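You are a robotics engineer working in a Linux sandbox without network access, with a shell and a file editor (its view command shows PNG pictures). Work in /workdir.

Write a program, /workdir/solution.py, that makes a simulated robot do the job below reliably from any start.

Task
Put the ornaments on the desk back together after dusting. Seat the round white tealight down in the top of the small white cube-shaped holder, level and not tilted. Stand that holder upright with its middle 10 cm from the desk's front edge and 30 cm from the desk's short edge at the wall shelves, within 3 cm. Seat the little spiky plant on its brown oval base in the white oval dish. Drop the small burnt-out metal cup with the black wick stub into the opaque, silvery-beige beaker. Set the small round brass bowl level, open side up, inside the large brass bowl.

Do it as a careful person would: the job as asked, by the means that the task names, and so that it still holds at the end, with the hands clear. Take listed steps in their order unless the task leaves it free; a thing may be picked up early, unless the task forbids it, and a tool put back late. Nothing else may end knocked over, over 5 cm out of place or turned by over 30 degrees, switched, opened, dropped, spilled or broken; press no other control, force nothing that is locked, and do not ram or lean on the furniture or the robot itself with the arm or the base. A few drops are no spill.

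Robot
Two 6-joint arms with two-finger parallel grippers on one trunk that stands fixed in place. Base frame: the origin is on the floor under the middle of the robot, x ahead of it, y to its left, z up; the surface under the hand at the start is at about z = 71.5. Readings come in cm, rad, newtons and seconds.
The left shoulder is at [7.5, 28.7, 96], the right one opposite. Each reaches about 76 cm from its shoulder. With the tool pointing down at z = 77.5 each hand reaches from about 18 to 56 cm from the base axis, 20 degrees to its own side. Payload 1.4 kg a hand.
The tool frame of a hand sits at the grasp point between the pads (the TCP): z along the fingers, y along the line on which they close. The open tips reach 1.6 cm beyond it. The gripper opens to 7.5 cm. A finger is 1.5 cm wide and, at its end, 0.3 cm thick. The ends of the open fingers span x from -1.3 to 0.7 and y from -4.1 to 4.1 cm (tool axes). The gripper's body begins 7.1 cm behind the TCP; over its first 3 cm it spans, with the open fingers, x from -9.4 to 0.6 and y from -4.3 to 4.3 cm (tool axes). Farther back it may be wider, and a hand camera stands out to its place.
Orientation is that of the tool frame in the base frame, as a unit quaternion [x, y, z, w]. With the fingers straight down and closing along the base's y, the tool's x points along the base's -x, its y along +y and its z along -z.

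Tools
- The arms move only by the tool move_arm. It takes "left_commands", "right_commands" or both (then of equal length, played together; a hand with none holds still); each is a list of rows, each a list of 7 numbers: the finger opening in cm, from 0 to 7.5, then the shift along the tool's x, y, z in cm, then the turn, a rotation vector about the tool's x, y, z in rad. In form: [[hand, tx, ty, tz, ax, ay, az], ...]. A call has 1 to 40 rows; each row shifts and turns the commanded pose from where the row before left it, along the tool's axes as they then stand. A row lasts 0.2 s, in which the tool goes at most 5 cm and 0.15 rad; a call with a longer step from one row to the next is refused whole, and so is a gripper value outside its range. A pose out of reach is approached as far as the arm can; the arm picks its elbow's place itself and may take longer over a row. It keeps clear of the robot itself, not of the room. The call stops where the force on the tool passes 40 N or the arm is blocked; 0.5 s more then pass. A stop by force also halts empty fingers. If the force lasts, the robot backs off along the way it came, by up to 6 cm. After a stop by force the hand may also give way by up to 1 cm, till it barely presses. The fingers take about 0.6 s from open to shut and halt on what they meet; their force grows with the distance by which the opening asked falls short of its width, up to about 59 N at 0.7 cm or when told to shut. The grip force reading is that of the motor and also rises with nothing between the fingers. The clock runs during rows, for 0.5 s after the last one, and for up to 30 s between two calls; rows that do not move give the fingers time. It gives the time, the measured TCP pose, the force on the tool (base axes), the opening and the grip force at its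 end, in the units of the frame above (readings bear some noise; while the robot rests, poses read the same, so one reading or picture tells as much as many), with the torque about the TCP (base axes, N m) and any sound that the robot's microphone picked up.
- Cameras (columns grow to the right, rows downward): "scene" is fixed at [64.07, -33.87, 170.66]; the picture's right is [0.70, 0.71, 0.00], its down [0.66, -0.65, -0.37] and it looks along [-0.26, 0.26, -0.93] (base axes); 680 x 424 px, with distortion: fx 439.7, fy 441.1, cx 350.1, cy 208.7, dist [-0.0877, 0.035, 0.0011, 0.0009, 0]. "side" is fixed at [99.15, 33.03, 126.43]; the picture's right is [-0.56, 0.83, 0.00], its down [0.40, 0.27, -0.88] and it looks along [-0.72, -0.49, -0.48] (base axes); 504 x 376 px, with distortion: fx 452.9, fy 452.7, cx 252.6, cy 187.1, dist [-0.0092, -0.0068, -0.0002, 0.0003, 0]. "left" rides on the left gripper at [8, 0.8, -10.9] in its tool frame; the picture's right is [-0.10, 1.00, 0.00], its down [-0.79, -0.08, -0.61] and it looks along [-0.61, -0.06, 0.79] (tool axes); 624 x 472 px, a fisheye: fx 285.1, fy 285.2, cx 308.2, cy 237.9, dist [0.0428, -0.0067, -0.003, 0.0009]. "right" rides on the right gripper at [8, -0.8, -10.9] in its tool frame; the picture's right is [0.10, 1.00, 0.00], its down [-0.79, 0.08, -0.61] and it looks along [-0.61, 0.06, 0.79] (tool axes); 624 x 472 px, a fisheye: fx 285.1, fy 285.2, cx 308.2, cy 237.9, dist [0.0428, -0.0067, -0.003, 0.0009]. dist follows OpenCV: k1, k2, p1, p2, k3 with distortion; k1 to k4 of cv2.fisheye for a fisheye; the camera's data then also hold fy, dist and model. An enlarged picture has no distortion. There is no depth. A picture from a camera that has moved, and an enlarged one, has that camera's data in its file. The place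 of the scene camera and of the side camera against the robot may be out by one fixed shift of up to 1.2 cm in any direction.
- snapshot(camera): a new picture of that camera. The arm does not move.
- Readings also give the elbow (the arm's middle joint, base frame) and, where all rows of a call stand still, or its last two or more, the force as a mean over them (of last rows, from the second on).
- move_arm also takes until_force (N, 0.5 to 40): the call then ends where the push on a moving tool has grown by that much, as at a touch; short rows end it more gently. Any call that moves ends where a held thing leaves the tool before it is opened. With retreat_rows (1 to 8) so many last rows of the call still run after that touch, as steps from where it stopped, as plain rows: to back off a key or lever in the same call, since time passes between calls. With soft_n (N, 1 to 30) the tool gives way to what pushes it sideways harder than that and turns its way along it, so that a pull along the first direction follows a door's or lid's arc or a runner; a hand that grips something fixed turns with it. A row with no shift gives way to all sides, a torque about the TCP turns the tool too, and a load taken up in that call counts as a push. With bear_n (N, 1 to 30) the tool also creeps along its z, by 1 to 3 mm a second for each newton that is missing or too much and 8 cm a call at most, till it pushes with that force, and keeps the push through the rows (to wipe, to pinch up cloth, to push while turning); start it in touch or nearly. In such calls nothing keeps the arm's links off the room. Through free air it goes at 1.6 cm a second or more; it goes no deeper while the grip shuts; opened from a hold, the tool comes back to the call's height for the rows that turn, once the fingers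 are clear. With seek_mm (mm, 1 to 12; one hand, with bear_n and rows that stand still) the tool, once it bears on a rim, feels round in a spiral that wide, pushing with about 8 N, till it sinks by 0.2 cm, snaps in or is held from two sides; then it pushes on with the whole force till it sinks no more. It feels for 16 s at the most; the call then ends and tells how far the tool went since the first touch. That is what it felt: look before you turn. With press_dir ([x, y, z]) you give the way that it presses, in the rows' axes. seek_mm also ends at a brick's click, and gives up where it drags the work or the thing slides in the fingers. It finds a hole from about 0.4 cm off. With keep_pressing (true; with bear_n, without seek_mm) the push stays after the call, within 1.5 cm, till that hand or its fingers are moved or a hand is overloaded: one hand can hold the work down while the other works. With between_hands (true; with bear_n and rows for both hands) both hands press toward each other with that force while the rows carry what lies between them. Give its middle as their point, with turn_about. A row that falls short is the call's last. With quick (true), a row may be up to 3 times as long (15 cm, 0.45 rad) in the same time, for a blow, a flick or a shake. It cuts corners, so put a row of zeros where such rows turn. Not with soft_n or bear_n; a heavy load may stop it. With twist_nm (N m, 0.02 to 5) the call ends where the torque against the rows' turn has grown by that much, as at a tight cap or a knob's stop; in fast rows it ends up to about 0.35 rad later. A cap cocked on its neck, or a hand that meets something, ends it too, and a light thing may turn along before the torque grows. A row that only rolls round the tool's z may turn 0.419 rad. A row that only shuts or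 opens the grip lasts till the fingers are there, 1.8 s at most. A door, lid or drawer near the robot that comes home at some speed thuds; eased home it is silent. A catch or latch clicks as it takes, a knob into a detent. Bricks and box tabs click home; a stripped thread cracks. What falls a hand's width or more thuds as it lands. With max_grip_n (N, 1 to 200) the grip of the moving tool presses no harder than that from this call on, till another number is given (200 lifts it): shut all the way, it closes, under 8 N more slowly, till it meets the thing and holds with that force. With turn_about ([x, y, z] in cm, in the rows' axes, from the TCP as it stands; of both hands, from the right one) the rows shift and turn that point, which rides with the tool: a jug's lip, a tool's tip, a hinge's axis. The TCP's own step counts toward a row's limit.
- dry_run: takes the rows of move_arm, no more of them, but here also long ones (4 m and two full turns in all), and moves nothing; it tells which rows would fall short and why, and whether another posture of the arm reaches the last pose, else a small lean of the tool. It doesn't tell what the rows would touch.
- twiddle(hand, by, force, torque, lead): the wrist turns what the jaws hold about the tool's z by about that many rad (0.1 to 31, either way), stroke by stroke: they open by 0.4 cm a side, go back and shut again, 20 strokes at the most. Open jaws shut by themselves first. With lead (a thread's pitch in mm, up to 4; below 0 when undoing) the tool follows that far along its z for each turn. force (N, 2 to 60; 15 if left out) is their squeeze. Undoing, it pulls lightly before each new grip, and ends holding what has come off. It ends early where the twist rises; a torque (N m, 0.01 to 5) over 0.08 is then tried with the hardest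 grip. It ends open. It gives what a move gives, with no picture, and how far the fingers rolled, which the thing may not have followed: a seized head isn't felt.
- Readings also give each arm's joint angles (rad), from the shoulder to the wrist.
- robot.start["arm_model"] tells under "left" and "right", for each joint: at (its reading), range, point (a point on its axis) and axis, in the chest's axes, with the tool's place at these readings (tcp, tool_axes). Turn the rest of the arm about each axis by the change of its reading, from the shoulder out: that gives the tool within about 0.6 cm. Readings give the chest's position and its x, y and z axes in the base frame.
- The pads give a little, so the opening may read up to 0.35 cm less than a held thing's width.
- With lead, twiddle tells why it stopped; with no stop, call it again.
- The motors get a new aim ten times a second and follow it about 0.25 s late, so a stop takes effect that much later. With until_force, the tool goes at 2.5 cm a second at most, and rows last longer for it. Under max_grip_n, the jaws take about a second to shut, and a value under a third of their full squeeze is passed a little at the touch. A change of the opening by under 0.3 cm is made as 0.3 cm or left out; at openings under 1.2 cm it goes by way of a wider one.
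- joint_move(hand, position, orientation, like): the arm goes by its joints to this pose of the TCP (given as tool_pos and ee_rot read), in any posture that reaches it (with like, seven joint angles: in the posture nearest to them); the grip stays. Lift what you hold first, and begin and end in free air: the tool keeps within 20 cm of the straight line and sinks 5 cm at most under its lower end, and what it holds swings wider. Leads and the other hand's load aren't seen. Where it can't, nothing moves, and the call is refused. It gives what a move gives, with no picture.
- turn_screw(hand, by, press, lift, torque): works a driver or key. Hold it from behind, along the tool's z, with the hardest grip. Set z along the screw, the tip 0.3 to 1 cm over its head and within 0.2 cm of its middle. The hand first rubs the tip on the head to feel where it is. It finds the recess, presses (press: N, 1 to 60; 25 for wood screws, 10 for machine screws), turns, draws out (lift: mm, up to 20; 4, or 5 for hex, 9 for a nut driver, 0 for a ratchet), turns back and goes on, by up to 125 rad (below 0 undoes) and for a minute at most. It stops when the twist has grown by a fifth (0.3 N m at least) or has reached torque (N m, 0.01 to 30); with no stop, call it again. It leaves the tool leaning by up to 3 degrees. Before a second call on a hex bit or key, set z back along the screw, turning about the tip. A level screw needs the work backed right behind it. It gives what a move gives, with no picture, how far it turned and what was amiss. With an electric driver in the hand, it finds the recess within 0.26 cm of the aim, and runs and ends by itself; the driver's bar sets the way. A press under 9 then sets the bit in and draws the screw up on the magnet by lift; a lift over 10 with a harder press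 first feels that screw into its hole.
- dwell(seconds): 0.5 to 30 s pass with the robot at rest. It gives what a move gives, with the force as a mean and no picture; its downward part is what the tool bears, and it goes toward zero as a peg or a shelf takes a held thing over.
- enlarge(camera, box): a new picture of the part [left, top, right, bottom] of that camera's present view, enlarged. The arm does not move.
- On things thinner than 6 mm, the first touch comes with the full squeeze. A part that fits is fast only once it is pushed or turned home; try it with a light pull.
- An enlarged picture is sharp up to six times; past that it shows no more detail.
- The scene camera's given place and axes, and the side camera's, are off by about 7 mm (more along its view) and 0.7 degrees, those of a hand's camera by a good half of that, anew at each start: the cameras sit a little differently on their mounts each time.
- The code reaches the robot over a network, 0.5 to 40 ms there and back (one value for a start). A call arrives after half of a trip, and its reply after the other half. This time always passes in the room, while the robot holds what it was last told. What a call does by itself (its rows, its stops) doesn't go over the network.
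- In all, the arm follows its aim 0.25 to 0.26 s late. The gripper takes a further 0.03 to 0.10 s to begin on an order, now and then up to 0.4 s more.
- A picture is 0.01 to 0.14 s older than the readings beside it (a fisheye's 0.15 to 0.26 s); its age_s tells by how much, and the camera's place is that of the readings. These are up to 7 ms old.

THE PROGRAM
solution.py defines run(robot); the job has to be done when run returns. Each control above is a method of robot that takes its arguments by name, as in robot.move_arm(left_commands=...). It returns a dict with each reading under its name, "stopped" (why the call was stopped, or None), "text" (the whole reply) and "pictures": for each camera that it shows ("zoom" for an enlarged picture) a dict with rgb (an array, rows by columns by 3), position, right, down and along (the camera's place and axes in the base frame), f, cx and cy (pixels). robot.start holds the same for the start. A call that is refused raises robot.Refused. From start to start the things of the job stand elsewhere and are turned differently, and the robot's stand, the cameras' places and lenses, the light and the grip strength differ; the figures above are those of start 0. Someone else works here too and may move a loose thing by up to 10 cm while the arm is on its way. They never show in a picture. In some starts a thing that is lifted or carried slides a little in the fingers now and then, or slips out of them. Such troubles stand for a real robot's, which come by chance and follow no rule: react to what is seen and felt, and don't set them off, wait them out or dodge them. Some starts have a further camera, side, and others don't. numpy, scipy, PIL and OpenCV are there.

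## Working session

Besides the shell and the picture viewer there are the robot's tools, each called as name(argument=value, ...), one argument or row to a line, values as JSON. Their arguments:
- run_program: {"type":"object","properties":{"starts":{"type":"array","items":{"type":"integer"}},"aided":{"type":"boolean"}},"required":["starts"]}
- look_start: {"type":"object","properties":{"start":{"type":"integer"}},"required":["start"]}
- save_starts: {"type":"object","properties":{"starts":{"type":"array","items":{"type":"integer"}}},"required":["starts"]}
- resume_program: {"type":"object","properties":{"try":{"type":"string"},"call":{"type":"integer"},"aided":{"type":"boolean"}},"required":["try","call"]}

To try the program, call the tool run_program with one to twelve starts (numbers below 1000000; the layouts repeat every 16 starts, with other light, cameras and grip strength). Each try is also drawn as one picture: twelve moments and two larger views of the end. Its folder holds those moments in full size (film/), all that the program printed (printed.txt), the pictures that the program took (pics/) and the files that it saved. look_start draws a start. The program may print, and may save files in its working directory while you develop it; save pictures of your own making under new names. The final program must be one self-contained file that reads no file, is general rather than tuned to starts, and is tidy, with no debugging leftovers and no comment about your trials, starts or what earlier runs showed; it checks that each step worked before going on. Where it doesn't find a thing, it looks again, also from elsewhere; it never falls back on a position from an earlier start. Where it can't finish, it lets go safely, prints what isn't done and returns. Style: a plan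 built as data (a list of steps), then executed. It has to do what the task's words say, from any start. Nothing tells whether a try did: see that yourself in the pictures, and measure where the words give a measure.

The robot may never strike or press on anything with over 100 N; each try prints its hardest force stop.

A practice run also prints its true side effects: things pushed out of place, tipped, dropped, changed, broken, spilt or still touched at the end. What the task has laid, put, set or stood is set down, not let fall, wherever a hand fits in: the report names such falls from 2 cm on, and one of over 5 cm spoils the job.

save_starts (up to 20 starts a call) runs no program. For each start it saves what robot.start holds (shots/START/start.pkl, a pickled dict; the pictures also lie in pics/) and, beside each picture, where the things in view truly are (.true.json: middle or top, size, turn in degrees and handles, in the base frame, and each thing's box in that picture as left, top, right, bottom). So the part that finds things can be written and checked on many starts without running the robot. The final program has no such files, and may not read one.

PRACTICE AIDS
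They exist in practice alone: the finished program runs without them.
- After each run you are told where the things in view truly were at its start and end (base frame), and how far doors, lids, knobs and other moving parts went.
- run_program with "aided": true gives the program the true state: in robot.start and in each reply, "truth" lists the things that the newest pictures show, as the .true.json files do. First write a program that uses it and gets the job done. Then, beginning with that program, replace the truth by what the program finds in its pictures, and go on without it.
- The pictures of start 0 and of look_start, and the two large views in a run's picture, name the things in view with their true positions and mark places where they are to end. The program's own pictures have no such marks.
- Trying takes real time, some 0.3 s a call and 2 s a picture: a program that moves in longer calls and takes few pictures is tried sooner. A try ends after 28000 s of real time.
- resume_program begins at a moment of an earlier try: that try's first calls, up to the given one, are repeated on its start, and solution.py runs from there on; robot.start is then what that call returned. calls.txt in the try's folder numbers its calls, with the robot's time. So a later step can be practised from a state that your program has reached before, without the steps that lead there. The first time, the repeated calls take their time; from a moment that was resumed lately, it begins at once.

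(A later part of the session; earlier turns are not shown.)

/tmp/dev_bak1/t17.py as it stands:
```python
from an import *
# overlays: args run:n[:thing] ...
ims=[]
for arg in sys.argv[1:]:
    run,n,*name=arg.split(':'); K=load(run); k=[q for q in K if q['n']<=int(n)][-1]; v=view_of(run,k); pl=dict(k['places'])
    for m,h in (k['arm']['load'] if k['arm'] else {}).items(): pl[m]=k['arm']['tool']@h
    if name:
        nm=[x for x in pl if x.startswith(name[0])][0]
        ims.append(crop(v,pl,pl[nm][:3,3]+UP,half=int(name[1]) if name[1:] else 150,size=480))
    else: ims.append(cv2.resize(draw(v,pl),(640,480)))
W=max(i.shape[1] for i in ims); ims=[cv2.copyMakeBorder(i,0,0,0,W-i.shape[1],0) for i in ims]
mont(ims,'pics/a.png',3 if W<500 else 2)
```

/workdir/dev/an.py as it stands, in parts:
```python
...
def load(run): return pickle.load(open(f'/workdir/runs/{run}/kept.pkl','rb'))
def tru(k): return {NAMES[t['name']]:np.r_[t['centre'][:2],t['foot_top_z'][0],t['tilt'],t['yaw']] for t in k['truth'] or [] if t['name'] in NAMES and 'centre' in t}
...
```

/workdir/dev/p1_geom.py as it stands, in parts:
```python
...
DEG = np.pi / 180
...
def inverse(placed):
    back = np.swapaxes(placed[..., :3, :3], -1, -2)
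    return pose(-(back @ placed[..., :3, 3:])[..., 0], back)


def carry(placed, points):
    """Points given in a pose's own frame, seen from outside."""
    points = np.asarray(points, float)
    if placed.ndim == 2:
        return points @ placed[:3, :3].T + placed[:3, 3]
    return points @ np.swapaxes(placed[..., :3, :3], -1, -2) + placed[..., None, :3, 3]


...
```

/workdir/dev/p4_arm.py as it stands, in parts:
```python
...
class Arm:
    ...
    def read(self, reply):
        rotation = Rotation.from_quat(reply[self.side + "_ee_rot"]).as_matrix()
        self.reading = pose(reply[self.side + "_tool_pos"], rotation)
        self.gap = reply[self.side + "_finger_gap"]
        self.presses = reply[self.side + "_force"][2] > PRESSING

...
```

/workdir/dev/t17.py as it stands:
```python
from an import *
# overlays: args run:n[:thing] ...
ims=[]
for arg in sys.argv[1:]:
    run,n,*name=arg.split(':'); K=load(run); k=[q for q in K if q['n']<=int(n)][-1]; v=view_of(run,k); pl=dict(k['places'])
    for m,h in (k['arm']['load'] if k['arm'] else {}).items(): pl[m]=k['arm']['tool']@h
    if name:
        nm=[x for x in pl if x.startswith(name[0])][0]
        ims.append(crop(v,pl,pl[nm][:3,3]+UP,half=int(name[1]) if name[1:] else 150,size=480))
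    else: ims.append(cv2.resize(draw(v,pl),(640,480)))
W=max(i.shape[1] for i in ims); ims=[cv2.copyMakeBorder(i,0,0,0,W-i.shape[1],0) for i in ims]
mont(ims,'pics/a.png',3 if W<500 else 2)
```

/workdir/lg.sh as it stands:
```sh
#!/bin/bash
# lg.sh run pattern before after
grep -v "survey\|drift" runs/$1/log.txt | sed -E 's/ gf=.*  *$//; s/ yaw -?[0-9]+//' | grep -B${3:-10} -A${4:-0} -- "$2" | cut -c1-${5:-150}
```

View /workdir/runs/018_start77/film.png

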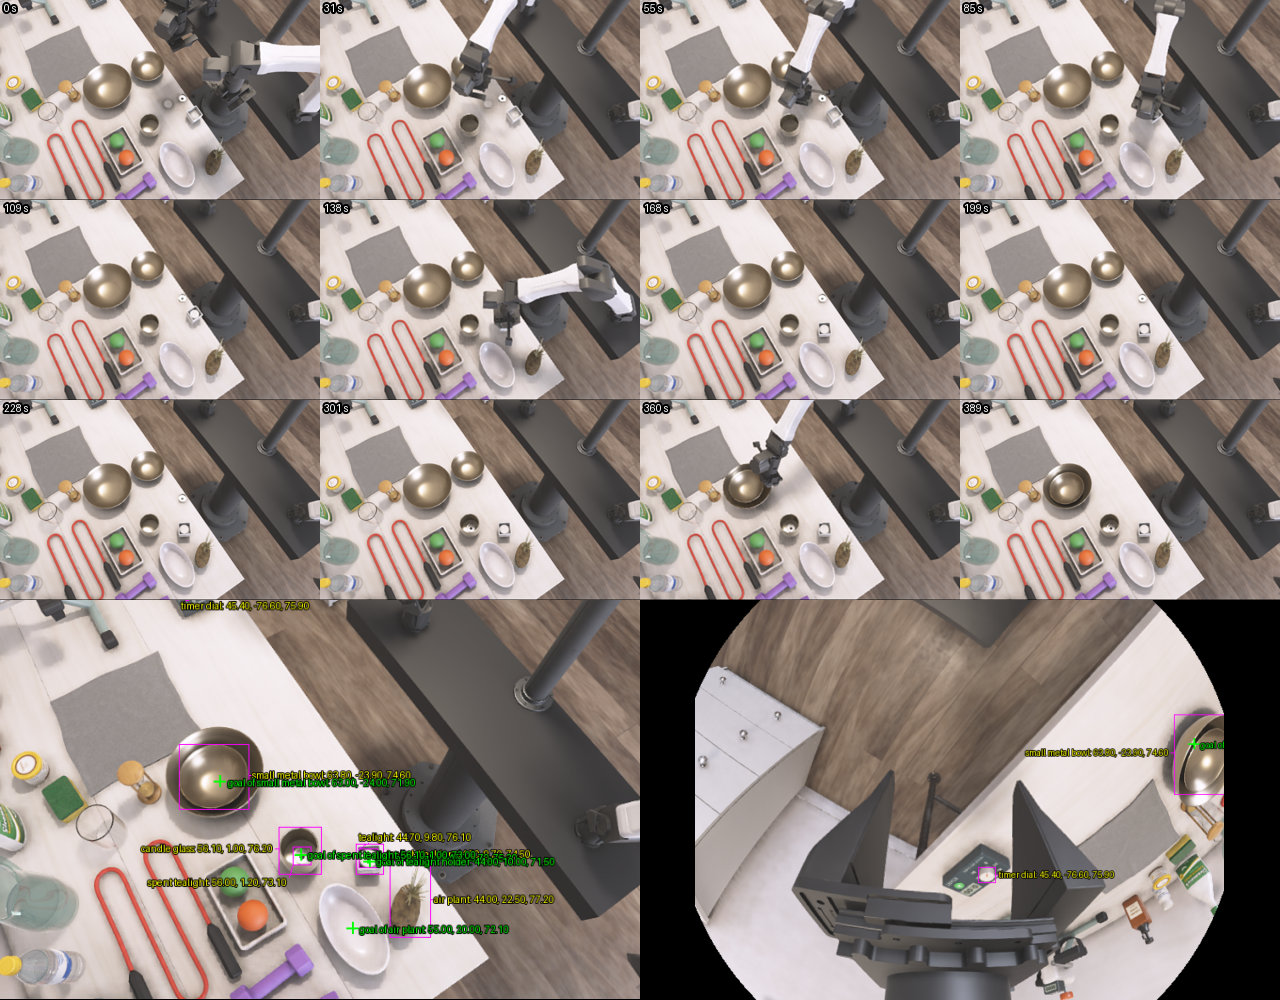

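```bash
cd /workdir; ./lg.sh 018_start82 "stays 2.0" 52 8 170
```

```text
   m98 l n=1 g=6.4 d=[0. 0. 0.] pos=[38.84, 9.12, 76.03] F=[0.5, -0.5, -0.6] gap=6.34
   m99 l n=12 g=6.4 d=[ -1.86  -0.04 -10.33] pos=[38.53, 9.26, 85.62] F=[0.3, 0.5, -2.2] gap=6.34
   m100 l n=1 g=7.5 d=[0. 0. 0.] pos=[38.58, 9.23, 85.81] F=[1.8, 0.4, -1.4] gap=7.5
   m101 l n=10 g=7.5 d=[-3.54  2.87 -5.67] pos=[40.92, 12.12, 92.61] F=[-2.5, 1.2, -0.6] gap=7.5
#102 173s locate [0.81 0.81 0.81 0.81] {desk:0.90 large:0.80 small:0.84 dish:0.81 beake:0.84 holde:0.88 plant:0.78 burnt:0.75}
#103 173s find_near holder 0.74 [39.05 10.46 71.5 ] tilt 0.0
#103 173s find_near tealight 0.93 [38.97 10.49 75.45] tilt 1.5
#103 173s inspect [0.49 0.00 0.00]
   m104 l n=21 g=7.5 d=[-3.93 44.58 -6.3 ] pos=[17.89, 51.59, 98.85] F=[-1.5, -1.8, -0.7] gap=7.5
#111 180s grip left [-0.06 -0.    4.61] tilt 172.0 8.11
#111 180s grip left [-0.06 -0.    4.61] tilt 172.0 8.11
   m112 l n=1 g=7.5 d=[0. 0. 0.] pos=[17.9, 51.61, 98.86] F=[-1.5, -1.7, -1.4] gap=7.5
   m113 l n=31 g=7.5 d=[-15.12 -13.11   8.84] pos=[33.67, 30.33, 88.85] F=[-0.9, 0.5, 1.1] gap=7.5
#114 194s locate [0.77 0.77 0.77 0.77] {desk:0.98 dish:0.75 holde:0.63 plant:0.75}
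   m115 l n=7 g=7.5 d=[ 0.13 -0.18  3.03] pos=[33.62, 30.84, 85.93] F=[0.0, 0.7, 1.8] gap=7.5
#116 198s locate [0.72 0.72 0.72 0.72] {desk:0.97 dish:0.70 plant:0.64}
   m117 l n=7 g=7.5 d=[-0.43 -0.15  2.97] pos=[33.33, 31.01, 82.84] F=[0.1, 1.3, 0.6] gap=7.5
#118 201s locate [0.73 0.73 0.73 0.73] {desk:0.97 large:0.72 dish:0.72 plant:0.63}
   m119 l n=6 g=7.5 d=[-0.67  0.09  2.29] pos=[33.51, 30.76, 80.52] F=[1.5, 0.1, 1.8] gap=7.5
#120 204s locate [0.69 0.69 0.69 0.69] {desk:0.93 dish:0.61 beake:0.85 plant:0.60}
#120 204s close_in 13 [-0.22 -0.09 -0.  ] 1.49
   m121 l n=7 g=7.5 d=[-0.48 -0.09  2.97] pos=[33.42, 30.8, 77.59] F=[1.1, -0.7, 2.0] gap=7.5
   m122 l n=5 g=7.5 d=[-0.28 -0.1   1.05] pos=[33.31, 30.78, 76.48] F=[-0.1, 1.2, 2.7] gap=7.5
#123 208s locate [0.62 0.62 0.62 0.62] {dish:0.76 beake:0.80 plant:0.44}
#123 208s close_in 13 [-0.04 -0.06 -0.05] 1.48
   m124 l n=1 g=0.0 d=[0. 0. 0.] pos=[33.29, 30.81, 76.47] F=[-0.7, 0.0, 2.3] gap=5.58
#125 211s locate [0.66 0.66 0.66 0.66] {dish:0.77 beake:0.79 plant:0.47}
   m126 l n=9 g=0.0 d=[ 0.43 -0.08 -2.97] pos=[32.69, 30.81, 78.71] F=[0.1, 0.9, -2.9] gap=5.58
#127 214s locate [0.75 0.75 0.74 0.74] {dish:0.75 beake:0.80}
#127 214s load plant [0.49 0.44 0.46 0.29 0.23 0.08 0.06 0.05 0.02] [-0.59  0.13  4.59] tilt 173.1
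   m128 l n=6 g=0.0 d=[ 0.69 -0.2  -4.44] pos=[32.49, 30.61, 83.15] F=[0.2, 0.6, -1.4] gap=5.58
   m129 l n=36 g=0.0 d=[-12.84 -10.14  -3.47] pos=[51.5, 13.59, 85.61] F=[-3.9, 1.4, -1.4] gap=5.56
#130 224s locate [0.62 0.79 0.79 0.79] {desk:0.87 dish:0.80 holde:0.78}
#130 224s load plant [0.35 0.26 0.27 0.19 0.20 0.07 0.07 0.06 0.06] [-0.55  0.25  4.33] tilt 171.3
   m131 l n=7 g=0.0 d=[0.93 0.26 3.11] pos=[51.51, 12.42, 82.25] F=[3.7, -0.8, -0.9] gap=5.54
#132 228s locate [0.75 0.75 0.75 0.75] {dish:0.69 holde:0.74}
#132 228s load plant [0.28 0.27 0.21 0.22 0.12 0.14 0.05 0.08 0.10] [-0.55  0.25  4.33] tilt 171.3
   m133 l n=7 g=0.0 d=[-0.25  0.49  2.96] pos=[51.87, 11.91, 80.66] F=[0.8, 0.2, 1.9] gap=5.54
#134 231s locate [0.74 0.74 0.74 0.74] {dish:0.71 holde:0.72}
#134 231s load plant [0.30 0.23 0.25 0.26 0.19 0.11 0.11 0.11 0.11] [-0.55  0.26  4.29] tilt 171.1
   m135 l n=7 g=0.0 d=[-0.91  1.12  2.66] pos=[51.95, 11.85, 79.27] F=[1.3, -0.2, 7.6] gap=5.56
   m136 l n=5 g=0.0 d=[-0.75  0.93  1.26] pos=[52.03, 11.77, 79.19] F=[0.6, 1.2, 9.6] gap=5.56
   m137 l n=4 g=0.0 d=[ 0.13 -0.12 -0.78] pos=[52.02, 11.75, 79.22] F=[-2.6, 0.5, 7.1] gap=5.56
#138 237s locate [0.71 0.68 0.71 0.71] {dish:0.66 holde:0.71}
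#138 237s load plant [0.31 0.25 0.24 0.21 0.12 0.15 0.17 0.20 0.18] [-0.54  0.25  4.38] tilt 171.3
#138 237s close_in 13 [-1.03  1.05 -1.53] 4.19
   m139 l n=5 g=0.0 d=[-0.93  1.11  1.24] pos=[52.04, 11.92, 79.11] F=[-2.6, 0.9, 11.3] gap=5.56
   m140 l n=4 g=0.0 d=[ 0.12 -0.11 -0.78] pos=[52.0, 11.9, 79.15] F=[-3.1, 0.8, 8.4] gap=5.56
   m141 l n=4 g=0.0 d=[ 0.11 -0.11 -0.78] pos=[51.95, 12.0, 79.19] F=[-2.4, -0.1, 6.8] gap=5.56
#142 242s locate [0.70 0.70 0.70 0.70] {dish:0.68 holde:0.69}
#142 242s load plant [0.27 0.22 0.20 0.21 0.23 0.21 0.15 0.12 0.14] [-0.54  0.25  4.38] tilt 171.3
#142 242s close_in 13 [-1.01  0.85 -1.53] 2.31
#142 242s TROUBLE the hand stays 2.0 cm from its aim
   m143 l n=3 g=0.0 d=[0. 0. 0.] pos=[51.94, 12.02, 79.19] F=[-2.7, 0.2, 4.7] gap=5.56
   m144 l n=6 g=0.0 d=[ 0.7  -0.75 -5.28] pos=[49.53, 13.58, 80.74] F=[0.2, 0.5, 0.7] gap=1.96
   m145 l n=1 g=6.9 d=[0. 0. 0.] pos=[49.55, 13.62, 80.75] F=[0.0, -0.4, 0.0] gap=6.9
   m146 l n=10 g=6.9 d=[ 0.14 -0.03 -7.5 ] pos=[49.26, 13.45, 87.37] F=[-1.0, 0.2, -2.5] gap=6.9
   m147 l n=22 g=6.9 d=[-28.78  40.06 -10.84] pos=[17.84, 51.81, 99.04] F=[-1.7, -3.3, -3.0] gap=6.9
#154 255s grip None None -5.00
#154 255s grip None None -5.00
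#154 255s grip None None -5.00
```

```bash
cd /workdir; ./lg.sh 018_start84 "TROUBLE the plant is not" 62 8 170
```

```text
#114 177s locate [0.72 0.72 0.71 0.71] {desk:0.89 large:0.81 dish:0.57 beake:0.76 plant:0.49 burnt:0.83}
#114 177s load holder [0.71 0.67 0.64 0.29 0.28 0.19 0.25] [0.8  0.09 4.3 ] tilt 160.8
#114 177s set_down [ 0.41 -0.19 -0.21]
   m115 l n=1 g=6.4 d=[0. 0. 0.] pos=[38.1, 15.45, 75.42] F=[0.1, 0.4, -0.1] gap=6.34
   m116 l n=12 g=6.4 d=[-3.47 -0.   -9.91] pos=[38.17, 15.67, 85.46] F=[0.1, -0.2, -2.6] gap=6.34
   m117 l n=1 g=7.5 d=[0. 0. 0.] pos=[38.3, 15.64, 85.56] F=[-0.3, 0.7, -1.6] gap=7.49
   m118 l n=17 g=7.5 d=[-1.39  1.   -1.34] pos=[40.11, 16.37, 87.55] F=[-5.3, 1.9, -0.3] gap=7.49
#119 187s locate [0.78 0.77 0.77 0.68] {desk:0.91 small:0.89 dish:0.82 holde:0.76 plant:0.58 burnt:0.78}
#120 187s find_near holder 0.69 [38.6  16.13 71.5 ] tilt 0.0
#120 187s find_near tealight 0.99 [38.29 16.12 75.7 ] tilt 1.2
#120 187s inspect [0.16 0.00 0.00]
   m121 l n=23 g=7.5 d=[15.3  34.18 -9.68] pos=[18.38, 52.05, 99.09] F=[-1.0, -2.7, -2.0] gap=7.49
#128 194s grip left [-0.65  0.    4.35] tilt 150.0 7.66
#128 194s grip left [-0.65  0.    4.35] tilt 150.0 7.66
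   m129 l n=1 g=7.5 d=[0. 0. 0.] pos=[18.37, 52.08, 99.1] F=[-1.4, -1.5, -1.5] gap=7.49
   m130 l n=23 g=7.5 d=[ -1.08 -25.84  12.7 ] pos=[33.99, 28.91, 88.58] F=[0.8, 0.9, 1.8] gap=7.49
#131 207s locate [0.75 0.77 0.76 0.77] {desk:0.92 large:0.74 small:0.85 dish:0.77 beake:0.75 holde:0.75 plant:0.73 burnt:0.82}
   m132 l n=7 g=7.5 d=[ 0.87 -0.49  2.97] pos=[34.57, 28.2, 85.61] F=[0.1, 0.6, 1.7] gap=7.49
#133 211s locate [0.77 0.77 0.77 0.77] {desk:0.92 large:0.81 small:0.90 dish:0.68 beake:0.67 holde:0.74 plant:0.73 burnt:0.81}
   m134 l n=7 g=7.5 d=[1.53 0.13 2.58] pos=[34.54, 28.12, 82.55] F=[-0.8, -0.2, 2.3] gap=7.49
#135 214s locate [0.76 0.76 0.76 0.76] {desk:0.91 large:0.83 small:0.86 dish:0.63 beake:0.64 holde:0.74 plant:0.70 burnt:0.84}
   m136 l n=7 g=7.5 d=[1.71 0.31 2.83] pos=[34.5, 28.37, 79.19] F=[1.3, -1.2, 2.0] gap=7.49
#137 217s locate [0.72 0.71 0.71 0.72] {desk:0.89 large:0.68 small:0.83 dish:0.60 holde:0.65 plant:0.58 burnt:0.82}
#137 217s close_in 13 [0.15 0.16 0.11] 1.24
   m138 l n=7 g=7.5 d=[1.46 0.15 2.62] pos=[34.54, 28.39, 76.2] F=[0.3, -0.6, 2.2] gap=7.49
   m139 l n=4 g=7.5 d=[0.4  0.17 0.81] pos=[34.61, 28.5, 75.24] F=[0.2, 0.0, 2.3] gap=7.49
#140 222s locate [0.74 0.74 0.74 0.74] {desk:0.90 large:0.72 small:0.80 dish:0.69 holde:0.75 plant:0.63 burnt:0.78}
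#140 222s close_in 13 [ 0.13  0.01 -0.06] 1.40
   m141 l n=1 g=0.0 d=[0. 0. 0.] pos=[34.61, 28.51, 75.22] F=[-1.4, -1.2, 2.6] gap=5.54
#142 225s locate [0.72 0.72 0.72 0.72] {desk:0.90 large:0.69 small:0.78 dish:0.66 holde:0.71 plant:0.58 burnt:0.72}
   m143 l n=9 g=0.0 d=[-1.51  0.   -2.59] pos=[34.24, 28.49, 77.67] F=[1.2, -0.3, -3.1] gap=5.64
#144 228s locate [0.75 0.75 0.74 0.75] {desk:0.89 large:0.66 small:0.84 dish:0.58 beake:0.73 holde:0.71 burnt:0.78}
#144 228s load plant [0.35 0.28 0.26 0.20 0.13 0.14 0.08 0.03 -0.02] [1.33 0.06 3.75] tilt 150.0
   m145 l n=6 g=0.0 d=[-2.19 -0.03 -3.93] pos=[34.25, 28.66, 82.13] F=[0.7, -1.0, -3.1] gap=5.64
   m146 l n=24 g=0.0 d=[-10.98  -6.91   4.57] pos=[50.07, 28.27, 83.84] F=[-2.0, 1.4, -0.6] gap=5.61
#147 237s locate [0.84 0.83 0.86 0.82] {dish:0.91}
#147 237s load plant [0.38 0.36 0.32 0.27 0.27 0.08 0.11 0.07 0.04 -0.06] [1.33 0.02 3.74] tilt 149.8
   m148 l n=7 g=0.0 d=[0.79 0.74 2.99] pos=[49.43, 28.88, 80.94] F=[-4.1, -0.6, -0.5] gap=5.61
#149 240s locate [0.82 0.81 0.81 0.81] {dish:0.82}
#149 240s load plant [0.38 0.33 0.25 0.30 0.20 0.13 0.06 0.03 0.04 -0.01] [1.38 0.19 3.69] tilt 148.4
   m150 l n=7 g=0.0 d=[1.47 0.12 2.63] pos=[49.35, 28.95, 78.02] F=[0.3, 0.1, 0.7] gap=5.61
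#151 243s locate [0.81 0.71 0.79 0.71] {dish:0.81}
#151 243s load plant [0.28 0.23 0.21 0.18 0.13 0.06 0.02 -0.01 -0.06 -0.09] [1.38 0.19 3.69] tilt 148.4
   m152 l n=4 g=0.0 d=[ 0.63 -0.08  0.77] pos=[49.44, 28.91, 77.28] F=[-0.3, 1.0, 1.5] gap=5.61
#153 245s locate [0.81 0.77 0.78 0.78] {dish:0.80}
#153 245s load plant [0.24 0.19 0.20 0.14 0.06 0.04 0.00 -0.06 -0.08 -0.09] [1.38 0.19 3.69] tilt 148.4
#153 245s close_in 13 [ 0.06 -0.19 -0.25] 0.78
   m154 l n=9 g=0.0 d=[1.4  0.07 1.91] pos=[49.31, 29.09, 77.27] F=[2.0, -0.6, 0.5] gap=5.61
#155 248s locate [0.82 0.78 0.77 0.74] {dish:0.83}
#155 248s load plant [0.25 0.17 0.14 0.16 0.07 0.04 -0.00 -0.07 -0.08 -0.10] [1.38 0.19 3.69] tilt 148.4
#155 248s set_down [ 0.17 -0.35 -1.82]
   m156 l n=9 g=0.0 d=[ 1.52 -0.11  1.8 ] pos=[49.66, 28.96, 77.13] F=[-3.9, 0.3, 9.1] gap=5.61
   m157 l n=4 g=0.0 d=[-0.44 -0.05 -0.67] pos=[49.71, 29.04, 77.14] F=[-1.3, -0.2, 6.9] gap=5.61
#158 253s locate [0.79 0.80 0.78 0.80] {dish:0.77}
#158 253s load plant [0.23 0.17 0.13 0.17 0.07 0.04 0.01 -0.06 -0.08 -0.05] [1.38 0.19 3.69] tilt 148.4
#158 253s set_down [-0.2   0.07 -1.77]
   m159 l n=1 g=6.9 d=[0. 0. 0.] pos=[49.78, 28.68, 76.42] F=[-0.3, 0.5, 2.6] gap=6.93
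   m160 l n=14 g=6.9 d=[ -6.67  -0.68 -10.54] pos=[49.87, 29.3, 87.3] F=[0.9, 0.3, -2.8] gap=6.9
   m161 l n=1 g=7.5 d=[0. 0. 0.] pos=[49.9, 29.27, 87.46] F=[-0.9, 0.1, -1.9] gap=7.49
   m162 l n=16 g=7.5 d=[-5.42 -0.25 -1.05] pos=[50.55, 34.12, 90.3] F=[-7.7, -2.3, -0.7] gap=7.49
#163 263s locate [0.51 0.51 0.51 0.51 0.51 0.51] {desk:0.99 dish:0.83 plant:0.00}
#163 263s find_near plant 0.39 [48.09 29.3  72.  ] tilt 4.8
#163 263s TROUBLE the plant is not where it was
   m164 l n=1 g=7.5 d=[0. 0. 0.] pos=[50.56, 34.13, 90.3] F=[-5.5, -1.3, -0.7] gap=7.49
   m165 l n=9 g=7.5 d=[ 1.08 -0.06 -5.39] pos=[50.63, 34.16, 93.66] F=[-4.9, -1.8, -0.9] gap=7.49
   m167 l n=18 g=7.5 d=[-9.16 35.39 -6.71] pos=[17.95, 52.14, 98.64] F=[2.6, 2.5, 2.2] gap=7.49
   m175 l n=1 g=7.5 d=[0. 0. 0.] pos=[17.92, 52.12, 98.63] F=[2.3, 2.9, 0.3] gap=7.49
   m176 l n=18 g=7.5 d=[  4.04 -34.76   9.27] pos=[49.01, 36.21, 90.49] F=[-5.8, -1.7, -1.1] gap=7.49
#177 285s locate [0.49 0.84 0.83 0.81] {desk:0.99 dish:0.83}
#178 285s find_near plant 0.38 [47.51 29.59 72.14] tilt 1.8
   m179 l n=1 g=7.5 d=[0. 0. 0.] pos=[49.02, 36.21, 90.49] F=[-4.9, -1.3, -1.3] gap=7.49
```

```bash
cd /workdir; python dev/t17.py 018_start82:125 018_start82:127 018_start82:130 018_start82:134 018_start84:142 018_start84:144 018_start84:149 018_start84:155; python dev/an.py 018_start82 | grep plant;  python dev/an.py 018_start84 | grep plant
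```

```text
127 plant err [0.04 0.04 0.28] tilt 2.3 1.0 held [-0.59  0.13  4.59] read-true z 5.11 1
130 plant err [-0.13  0.9   5.14] tilt 3.1 55.0 held [-0.55  0.25  4.33] read-true z 9.21 1
132 plant err [-0.03  0.77  4.96] tilt 0.6 54.0 held [-0.55  0.25  4.33] read-true z 9.15 1
134 plant err [0.09 0.77 4.88] tilt 1.8 53.0 held [-0.55  0.26  4.29] read-true z 8.96 1
138 plant err [0.23 0.55 4.83] tilt 3.9 46.0 held [-0.54  0.25  4.38] read-true z 8.82 1
142 plant err [0.11 0.75 4.83] tilt 2.3 46.0 held [-0.54  0.25  4.38] read-true z 8.79 1
144 plant err [-0.63  0.17  3.47] tilt 0.8 46.0 held [1.33 0.06 3.75] read-true z 6.87 1
147 plant err [-0.03 -0.93  3.82] tilt 1.7 47.0 held [1.33 0.02 3.74] read-true z 7.14 1
149 plant err [-0.3  -0.54  3.65] tilt 3.7 46.0 held [1.38 0.19 3.69] read-true z 7.04 1
151 plant err [-0.01 -0.53  3.78] tilt 0.7 46.0 held [1.38 0.19 3.69] read-true z 7.12 1
153 plant err [-0.06 -0.51  3.75] tilt 0.6 45.0 held [1.38 0.19 3.69] read-true z 7.08 1
155 plant err [-0.11 -0.34  3.74] tilt 1.7 45.0 held [1.38 0.19 3.69] read-true z 7.07 1
158 plant err [-0.05 -0.75  3.8 ] tilt 1.8 45.0 held [1.38 0.19 3.69] read-true z 7.04 1
```

View /workdir/pics/a.png

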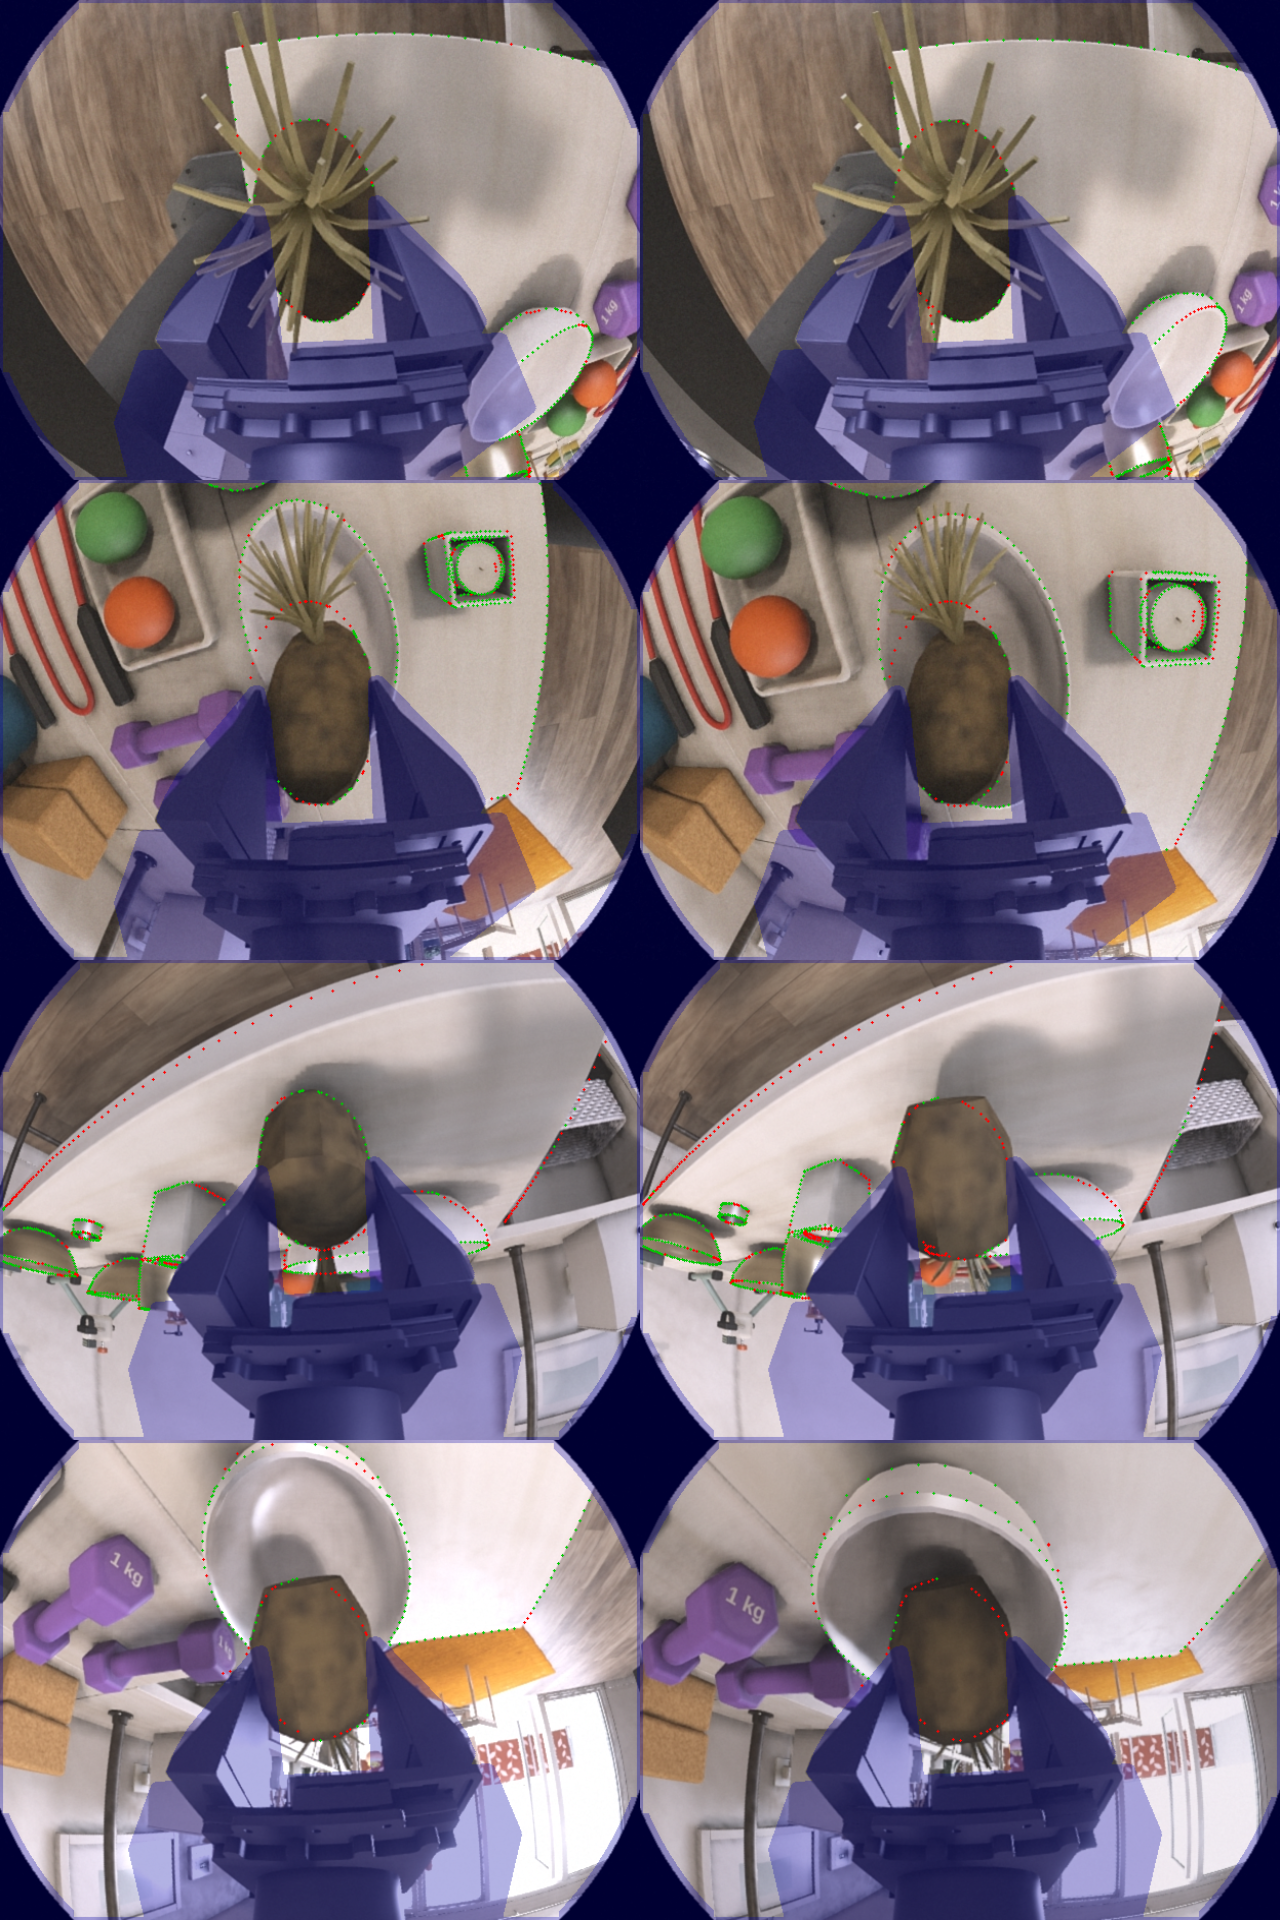

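```bash
cd /workdir; cat > dev/an9.py <<'EOF'
from an import *
import re
first=True
for d in sorted(sum((glob.glob(f'runs/{b}_start*') for b in sys.argv[1:]),[])):
    run=os.path.basename(d); 
    try: K=load(run)
    except Exception: continue
    row=[]; g=None
    for k in K:
        a=k['arm']
        if a and 'plant' in a['load']:
            T=tru(k)
            if 'plant' in T:
                t=[x for x in k['truth'] if x['name']=='air plant'][0]
                if first: print(t); first=False
                if g is None: g=inverse(a['load']['plant']); gap=a['gap']; n=k['n']
                row.append(int(T['plant'][3]))
    if g is None: continue
    L=open(d+'/log.txt').read(); gf=re.findall(r'm%d . .* gf=([\d.]+)'%(n-1),L)
    print(run.ljust(12),'pad pt',carry(g,[-0.1,0,0.4]),'tilt',round(np.arcsin(g[2,0])/DEG),'dir',int(np.sign(g[0,0])),'gap',gap,gf,row)
EOF
python dev/an9.py 009 010 013 014 017 018
```

```text
{'name': 'air plant', 'centre': [38.5, 22.5, 79.1], 'size': [10.8, 5.8, 11.5], 'yaw': -160.0, 'tilt': 1, 'foot_top_z': [73.3, 85.0]}
009_start1   pad pt [-0.22  0.01  3.9 ] tilt 8 dir 1 gap 5.53 ['28.7'] [1, 0, 1, 1, 2, 3, 4, 3]
009_start13  pad pt [-0.13  0.03  4.04] tilt 7 dir 1 gap 5.54 ['25.6'] [1, 1, 1, 1]
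009_start14  pad pt [-0.24  0.02  4.02] tilt 5 dir 1 gap 5.57 ['26.7'] [1, 4, 4, 3, 2]
009_start15  pad pt [-0.21 -0.07  3.85] tilt -41 dir -1 gap 5.55 ['25.1'] [1, 4, 4, 3]
009_start16  pad pt [-0.21  0.    4.18] tilt 8 dir 1 gap 5.54 ['28.8'] [1, 2, 0, 0, 2]
009_start18  pad pt [-0.1   0.03  4.1 ] tilt 8 dir 1 gap 5.57 ['24.4'] [2, 2, 1, 1, 1]
009_start5   pad pt [-0.15  0.01  4.31] tilt 11 dir 1 gap 5.58 ['24.5'] [1, 1, 1, 2]
009_start8   pad pt [-0.53 -0.03  3.95] tilt -34 dir -1 gap 5.53 ['25.1'] [2, 4, 4, 4]
010_start20  pad pt [-0.27 -0.06  4.2 ] tilt -34 dir -1 gap 5.56 ['24.7'] [1, 4, 4, 4, 4]
010_start22  pad pt [-0.21  0.07  4.02] tilt 9 dir 1 gap 5.52 ['29.2'] [1, 1, 2, 2]
010_start25  pad pt [-0.21  0.11  4.2 ] tilt 8 dir 1 gap 5.54 ['26.2'] [1, 2, 1, 1, 3]
010_start26  pad pt [-0.2   0.02  4.09] tilt 9 dir 1 gap 5.55 ['27.0'] [1, 1, 1, 2, 5, 4]
010_start27  pad pt [0.02 0.02 3.96] tilt 9 dir 1 gap 5.52 ['26.8'] [0, 2, 2, 4]
010_start28  pad pt [-0.71  0.07  4.08] tilt -32 dir -1 gap 5.54 ['26.0'] [2, 3, 3, 3, 3]
010_start33  pad pt [-0.37  0.11  4.16] tilt 8 dir 1 gap 5.55 ['29.2'] [2, 1, 1, 0]
010_start35  pad pt [-0.13  0.08  4.15] tilt 9 dir 1 gap 5.52 ['25.8'] [1, 1, 2, 0]
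010_start40  pad pt [-0.55 -0.09  3.99] tilt -34 dir -1 gap 5.53 ['24.4'] [2, 3, 6, 7]
010_start45  pad pt [-0.08  0.04  4.08] tilt 7 dir 1 gap 5.54 ['25.5'] [1, 1, 1, 1]
013_start22  pad pt [-0.25  0.02  4.01] tilt 8 dir 1 gap 5.52 ['28.7'] [1, 2, 2, 2, 2, 1]
013_start23  pad pt [-0.1   0.03  4.26] tilt 6 dir 1 gap 5.58 ['23.6'] [1, 1, 2, 3, 3, 5, 6]
013_start25  pad pt [-0.23  0.04  4.25] tilt 7 dir 1 gap 5.57 ['25.4'] [2, 2, 3, 3, 1, 0]
013_start35  pad pt [-0.03  0.06  4.01] tilt 8 dir 1 gap 5.52 ['25.4'] [1, 1, 3, 2, 2, 5, 8, 8]
013_start37  pad pt [-0.09  0.01  4.16] tilt 8 dir 1 gap 5.54 ['25.5'] [1, 3, 2, 3, 3, 5]
013_start40  pad pt [-0.5  -0.14  4.06] tilt -34 dir -1 gap 5.54 ['25.5'] [2, 4, 5, 5, 5, 5]
013_start45  pad pt [-0.26  0.06  4.04] tilt 7 dir 1 gap 5.54 ['25.4'] [1, 1, 1, 1, 1, 1, 1, 2, 2]
013_start5   pad pt [-0.16  0.    4.12] tilt 6 dir 1 gap 5.58 ['26.7'] [1, 4, 3, 3, 3, 3]
014_start35  pad pt [-0.12  0.07  4.27] tilt 11 dir 1 gap 5.52 ['25.8'] [1, 5, 4, 4, 5, 3]
014_start45  pad pt [-0.29  0.03  4.05] tilt 5 dir 1 gap 5.54 ['25.8'] [1, 3, 3, 5, 5, 4, 3, 4]
014_start46  pad pt [-0.06  0.01  4.15] tilt 8 dir 1 gap 5.54 ['24.1'] [1, 3, 1, 2, 1, 1, 0]
014_start47  pad pt [-0.16 -0.08  3.82] tilt -41 dir -1 gap 5.54 ['25.5'] [2, 4, 5, 5, 5, 5]
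014_start49  pad pt [-0.09  0.07  4.12] tilt 9 dir 1 gap 5.51 ['29.3'] [1, 3, 3, 3, 3, 3]
014_start50  pad pt [-0.12  0.02  4.12] tilt 8 dir 1 gap 5.56 ['24.8'] [1, 3, 3, 2, 2, 2]
014_start52  pad pt [-0.42  0.02  4.08] tilt -33 dir -1 gap 5.54 ['24.0'] [1, 2, 3, 3, 3, 4]
014_start54  pad pt [-0.12  0.01  4.08] tilt 9 dir 1 gap 5.56 ['29.5'] [1, 1, 1, 1, 1, 1]
014_start55  pad pt [-0.04 -0.02  4.01] tilt 9 dir 1 gap 5.53 ['23.6'] [1, 2, 2, 1, 1, 0, 0, 1]
014_start56  pad pt [-0.48  0.01  3.96] tilt -33 dir -1 gap 5.54 ['25.1'] [2, 3, 5, 6, 6, 4]
017_start54  pad pt [-0.19  0.01  4.17] tilt 8 dir 1 gap 5.54 ['29.1'] [1, 1, 1, 0, 0, 1]
017_start64  pad pt [-0.2   0.01  3.97] tilt 8 dir 1 gap 5.54 ['28.3'] [1, 1, 1, 2, 2, 7, 6]
017_start65  pad pt [-0.09  0.01  4.09] tilt 7 dir 1 gap 5.54 ['28.4'] [1, 4, 3, 2, 2]
017_start66  pad pt [0.14 0.01 4.06] tilt 6 dir 1 gap 5.56 ['24.6'] [1, 4, 4, 3, 3, 2]
017_start67  pad pt [-0.23  0.02  3.86] tilt 6 dir 1 gap 5.55 ['26.1'] [1, 2, 2, 2, 1, 2]
017_start68  pad pt [-0.41 -0.08  4.17] tilt -35 dir -1 gap 5.56 ['25.3'] [2, 4, 4, 4, 4, 5]
017_start69  pad pt [-0.15 -0.01  4.16] tilt 7 dir 1 gap 5.57 ['26.2'] [1, 2, 1, 1, 1, 1, 1]
017_start71  pad pt [0.   0.01 4.01] tilt 8 dir 1 gap 5.51 ['23.8'] [1, 2, 1, 1, 1, 1]
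017_start72  pad pt [-0.51 -0.02  3.98] tilt -32 dir -1 gap 5.54 ['24.8'] [2, 2, 3, 3, 3, 3]
017_start73  pad pt [-0.26  0.16  4.09] tilt 8 dir 1 gap 5.53 ['26.1'] [1, 2, 3, 3, 2]
017_start74  pad pt [-0.36  0.01  3.89] tilt 6 dir 1 gap 5.54 ['24.2'] [1, 2, 0, 1, 1, 1]
017_start75  pad pt [-0.21  0.08  4.19] tilt 11 dir 1 gap 5.54 ['25.1'] [1, 2, 3, 2, 6, 6, 6]
018_start76  pad pt [-0.52 -0.    3.98] tilt -33 dir -1 gap 5.54 ['26.4'] [2, 3, 4, 4, 4, 6]
018_start78  pad pt [-0.    0.04  4.1 ] tilt 8 dir 1 gap 5.54 ['26.9'] [1, 1, 2, 2, 2, 1]
018_start79  pad pt [-0.36 -0.05  3.95] tilt -41 dir -1 gap 5.56 ['24.9'] [2, 4, 5, 5, 5, 5, 4]
018_start80  pad pt [-0.16  0.02  4.21] tilt 7 dir 1 gap 5.54 ['28.9'] [1, 2, 1, 1, 1, 0]
018_start81  pad pt [ 0.16 -0.    4.03] tilt 8 dir 1 gap 5.53 ['28.5'] [1, 3, 1, 0, 0, 0]
018_start82  pad pt [-0.    0.02  4.22] tilt 7 dir 1 gap 5.58 ['24.9'] [1, 55, 54, 53, 46, 46]
018_start83  pad pt [-0.06  0.01  4.06] tilt 7 dir 1 gap 5.52 ['25.0'] [1, 2, 2, 1, 1, 1]
018_start84  pad pt [-0.44  0.02  3.62] tilt -30 dir -1 gap 5.64 ['26.2'] [46, 47, 46, 46, 45, 45, 45]
018_start85  pad pt [-0.26  0.01  4.09] tilt 7 dir 1 gap 5.57 ['26.0'] [1, 2, 3, 3, 4, 3]
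018_start86  pad pt [-0.22  0.03  4.11] tilt 8 dir 1 gap 5.53 ['28.9'] [1, 1, 1, 1, 1, 0]
018_start87  pad pt [0.08 0.03 4.11] tilt 8 dir 1 gap 5.54 ['24.0'] [1, 1, 1, 1, 1, 0]
```

```bash
cd /workdir; ./lg.sh 018_start79 "#228" 16 8 190; grep -l "left the tool" runs/0{09,10,13,14,17,18}*/log.txt | while read f; do echo $f; grep -B4 "m[0-9]* .*left the tool" $f | grep " m[0-9]\|load" | cut -c1-200; done; sed -n 225,232p runs/018_start79/calls.txt | cut -c1-250
```

```text
   m217 r n=7 g=3.0 d=[0.3  0.17 3.12] pos=[36.96, -15.41, 78.41] F=[0.0, 0.8, 1.3] gap=3.89
   m218 r n=5 g=3.0 d=[ 0.53 -0.06  1.55] pos=[37.19, -16.06, 76.95] F=[-0.4, 0.5, 1.6] gap=3.0
#219 340s locate [0.80 0.80 0.80 0.80] {desk:0.86 large:0.74 small:0.85}
#219 340s close_in 13 [-0.33  0.16 -0.08] 0.24
   m220 r n=4 g=3.0 d=[ 0.15  0.33 -0.06] pos=[36.91, -16.07, 76.82] F=[0.1, -0.9, 0.4] gap=3.0
#221 342s locate [0.81 0.81 0.82 0.81] {desk:0.85 large:0.74 small:0.86}
#221 342s close_in 13 [-0.08  0.3   0.04] 0.30
   m222 r n=4 g=3.0 d=[-0.14  0.26 -0.12] pos=[36.76, -15.81, 76.82] F=[0.5, -0.4, 1.2] gap=3.0
#223 344s locate [0.80 0.81 0.81 0.81] {desk:0.84 large:0.73 small:0.85}
#223 344s close_in 13 [0.01 0.11 0.07] 0.17
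   m224 r n=1 g=0.0 d=[0. 0. 0.] pos=[36.89, -15.97, 76.87] F=[-1.3, -0.9, 2.2] gap=0.46
#225 346s locate [0.83 0.83 0.83 0.83] {desk:0.83 large:0.75 small:0.93}
   m226 r n=9 g=0.0 d=[-0.38 -1.08 -2.77] pos=[35.76, -16.21, 78.46] F=[-0.1, 0.7, -4.9] gap=0.46
#227 348s locate [0.80 0.80 0.80 0.80] {desk:0.86 large:0.77}
#227 348s load small bowl [0.93 0.88] [ 0.79 -4.62  7.94] tilt 155.4
   m228 r n=9 g=0.0 d=[-0.87 -2.92 -8.47] pos=[35.9, -16.26, 88.03] F=[0.1, -0.8, -0.6] gap=0.0
#228 351s TROUBLE the right arm stopped on its way (stopped in row 7 (right hand): the held thing left the tool; the commanded pose is now the measured one)
   m229 r n=3 g=0.0 d=[0. 0. 0.] pos=[35.91, -16.27, 88.03] F=[-0.7, 0.7, -1.0] gap=0.0
   m230 r n=1 g=1.6 d=[0. 0. 0.] pos=[35.9, -16.25, 88.03] F=[-0.2, 1.3, -0.6] gap=1.59
   m231 r n=9 g=1.6 d=[-0.63 -0.65 -5.35] pos=[35.06, -15.74, 92.79] F=[-0.5, -0.3, -2.5] gap=1.59
   m232 r n=25 g=1.6 d=[ 10.88 -33.97  -2.55] pos=[17.63, -51.72, 99.02] F=[-1.2, 3.0, -2.0] gap=1.59
   m242 r n=1 g=7.5 d=[0. 0. 0.] pos=[17.66, -51.75, 99.04] F=[0.2, 2.2, -1.0] gap=7.51
   m243 r n=18 g=7.5 d=[16.98 31.2  12.83] pos=[39.92, -23.12, 88.75] F=[-4.4, 0.3, -0.2] gap=7.51
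#244 373s locate [0.83 0.83 0.83 0.83] {large:0.87 beake:0.78}
#245 373s find_near small bowl 0.34 [ 61.05 -19.9   71.88] tilt 1.6
runs/010_start35/log.txt
   m169 r n=7 g=0.0 d=[-0.37 -1.09 -2.77] pos=[33.39, -16.37, 78.75] F=[0.6, -0.7, -4.8] gap=0.44 gf=57.6  
#170 276s load small bowl [0.89 0.84 0.84] [ 0.85 -4.62  7.75] yaw -172 tilt 155.7
   m171 r n=26 g=0.0 d=[ -8.66 -14.23   5.32] pos=[33.26, -16.36, 85.12] F=[-1.1, -2.1, -0.8] gap=0.0 gf=44.4 stopped in row 5 (right hand): the held thing left the tool; the commanded pose is now the
   m191 r n=7 g=0.0 d=[-0.37  1.11 -2.76] pos=[33.93, -28.58, 78.33] F=[-1.3, -0.1, -3.4] gap=0.24 gf=57.7  
#192 309s load small bowl [0.83 0.80 0.80] [0.46 4.55 7.77] yaw -173 tilt 155.5
   m193 r n=27 g=0.0 d=[-12.5    9.08   3.46] pos=[34.15, -28.58, 86.08] F=[-1.3, 0.1, -2.9] gap=0.0 gf=36.0 stopped in row 6 (right hand): the held thing left the tool; the commanded pose is now the 
runs/013_start35/log.txt
   m198 r n=9 g=0.0 d=[-0.43 -1.08 -2.77] pos=[33.23, -16.42, 78.84] F=[-0.3, -1.3, -3.5] gap=0.44 gf=47.3  
#199 296s load small bowl [0.89 0.85 0.85] [ 1.12 -4.52  8.05] yaw -173 tilt 154.6
   m200 r n=24 g=0.0 d=[ -9.74 -16.87  -1.12] pos=[33.04, -16.37, 87.99] F=[0.4, 0.6, -0.1] gap=0.0 gf=44.5 stopped in row 7 (right hand): the held thing left the tool; the commanded pose is now the m
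runs/018_start79/log.txt
   m226 r n=9 g=0.0 d=[-0.38 -1.08 -2.77] pos=[35.76, -16.21, 78.46] F=[-0.1, 0.7, -4.9] gap=0.46 gf=54.4   
#227 348s load small bowl [0.93 0.88] [ 0.79 -4.62  7.94] yaw -144 tilt 155.4
   m228 r n=9 g=0.0 d=[-0.87 -2.92 -8.47] pos=[35.9, -16.26, 88.03] F=[0.1, -0.8, -0.6] gap=0.0 gf=42.4 stopped in row 7 (right hand): the held thing left the tool; the commanded pose is now the measu
runs/018_start82/log.txt
   m143 l n=3 g=0.0 d=[0. 0. 0.] pos=[51.94, 12.02, 79.19] F=[-2.7, 0.2, 4.7] gap=5.56 gf=27.4   
   m144 l n=6 g=0.0 d=[ 0.7  -0.75 -5.28] pos=[49.53, 13.58, 80.74] F=[0.2, 0.5, 0.7] gap=1.96 gf=0.1 stopped in row 5 (left hand): the held thing left the tool; the commanded pose is now the measured
225 345.6 s snapshot
226 348.4 s move_arm
227 348.4 s snapshot
228 351.2 s move_arm
229 352.4 s move_arm
230 353.3 s move_arm
231 355.6 s move_arm
232 361.2 s move_arm
```

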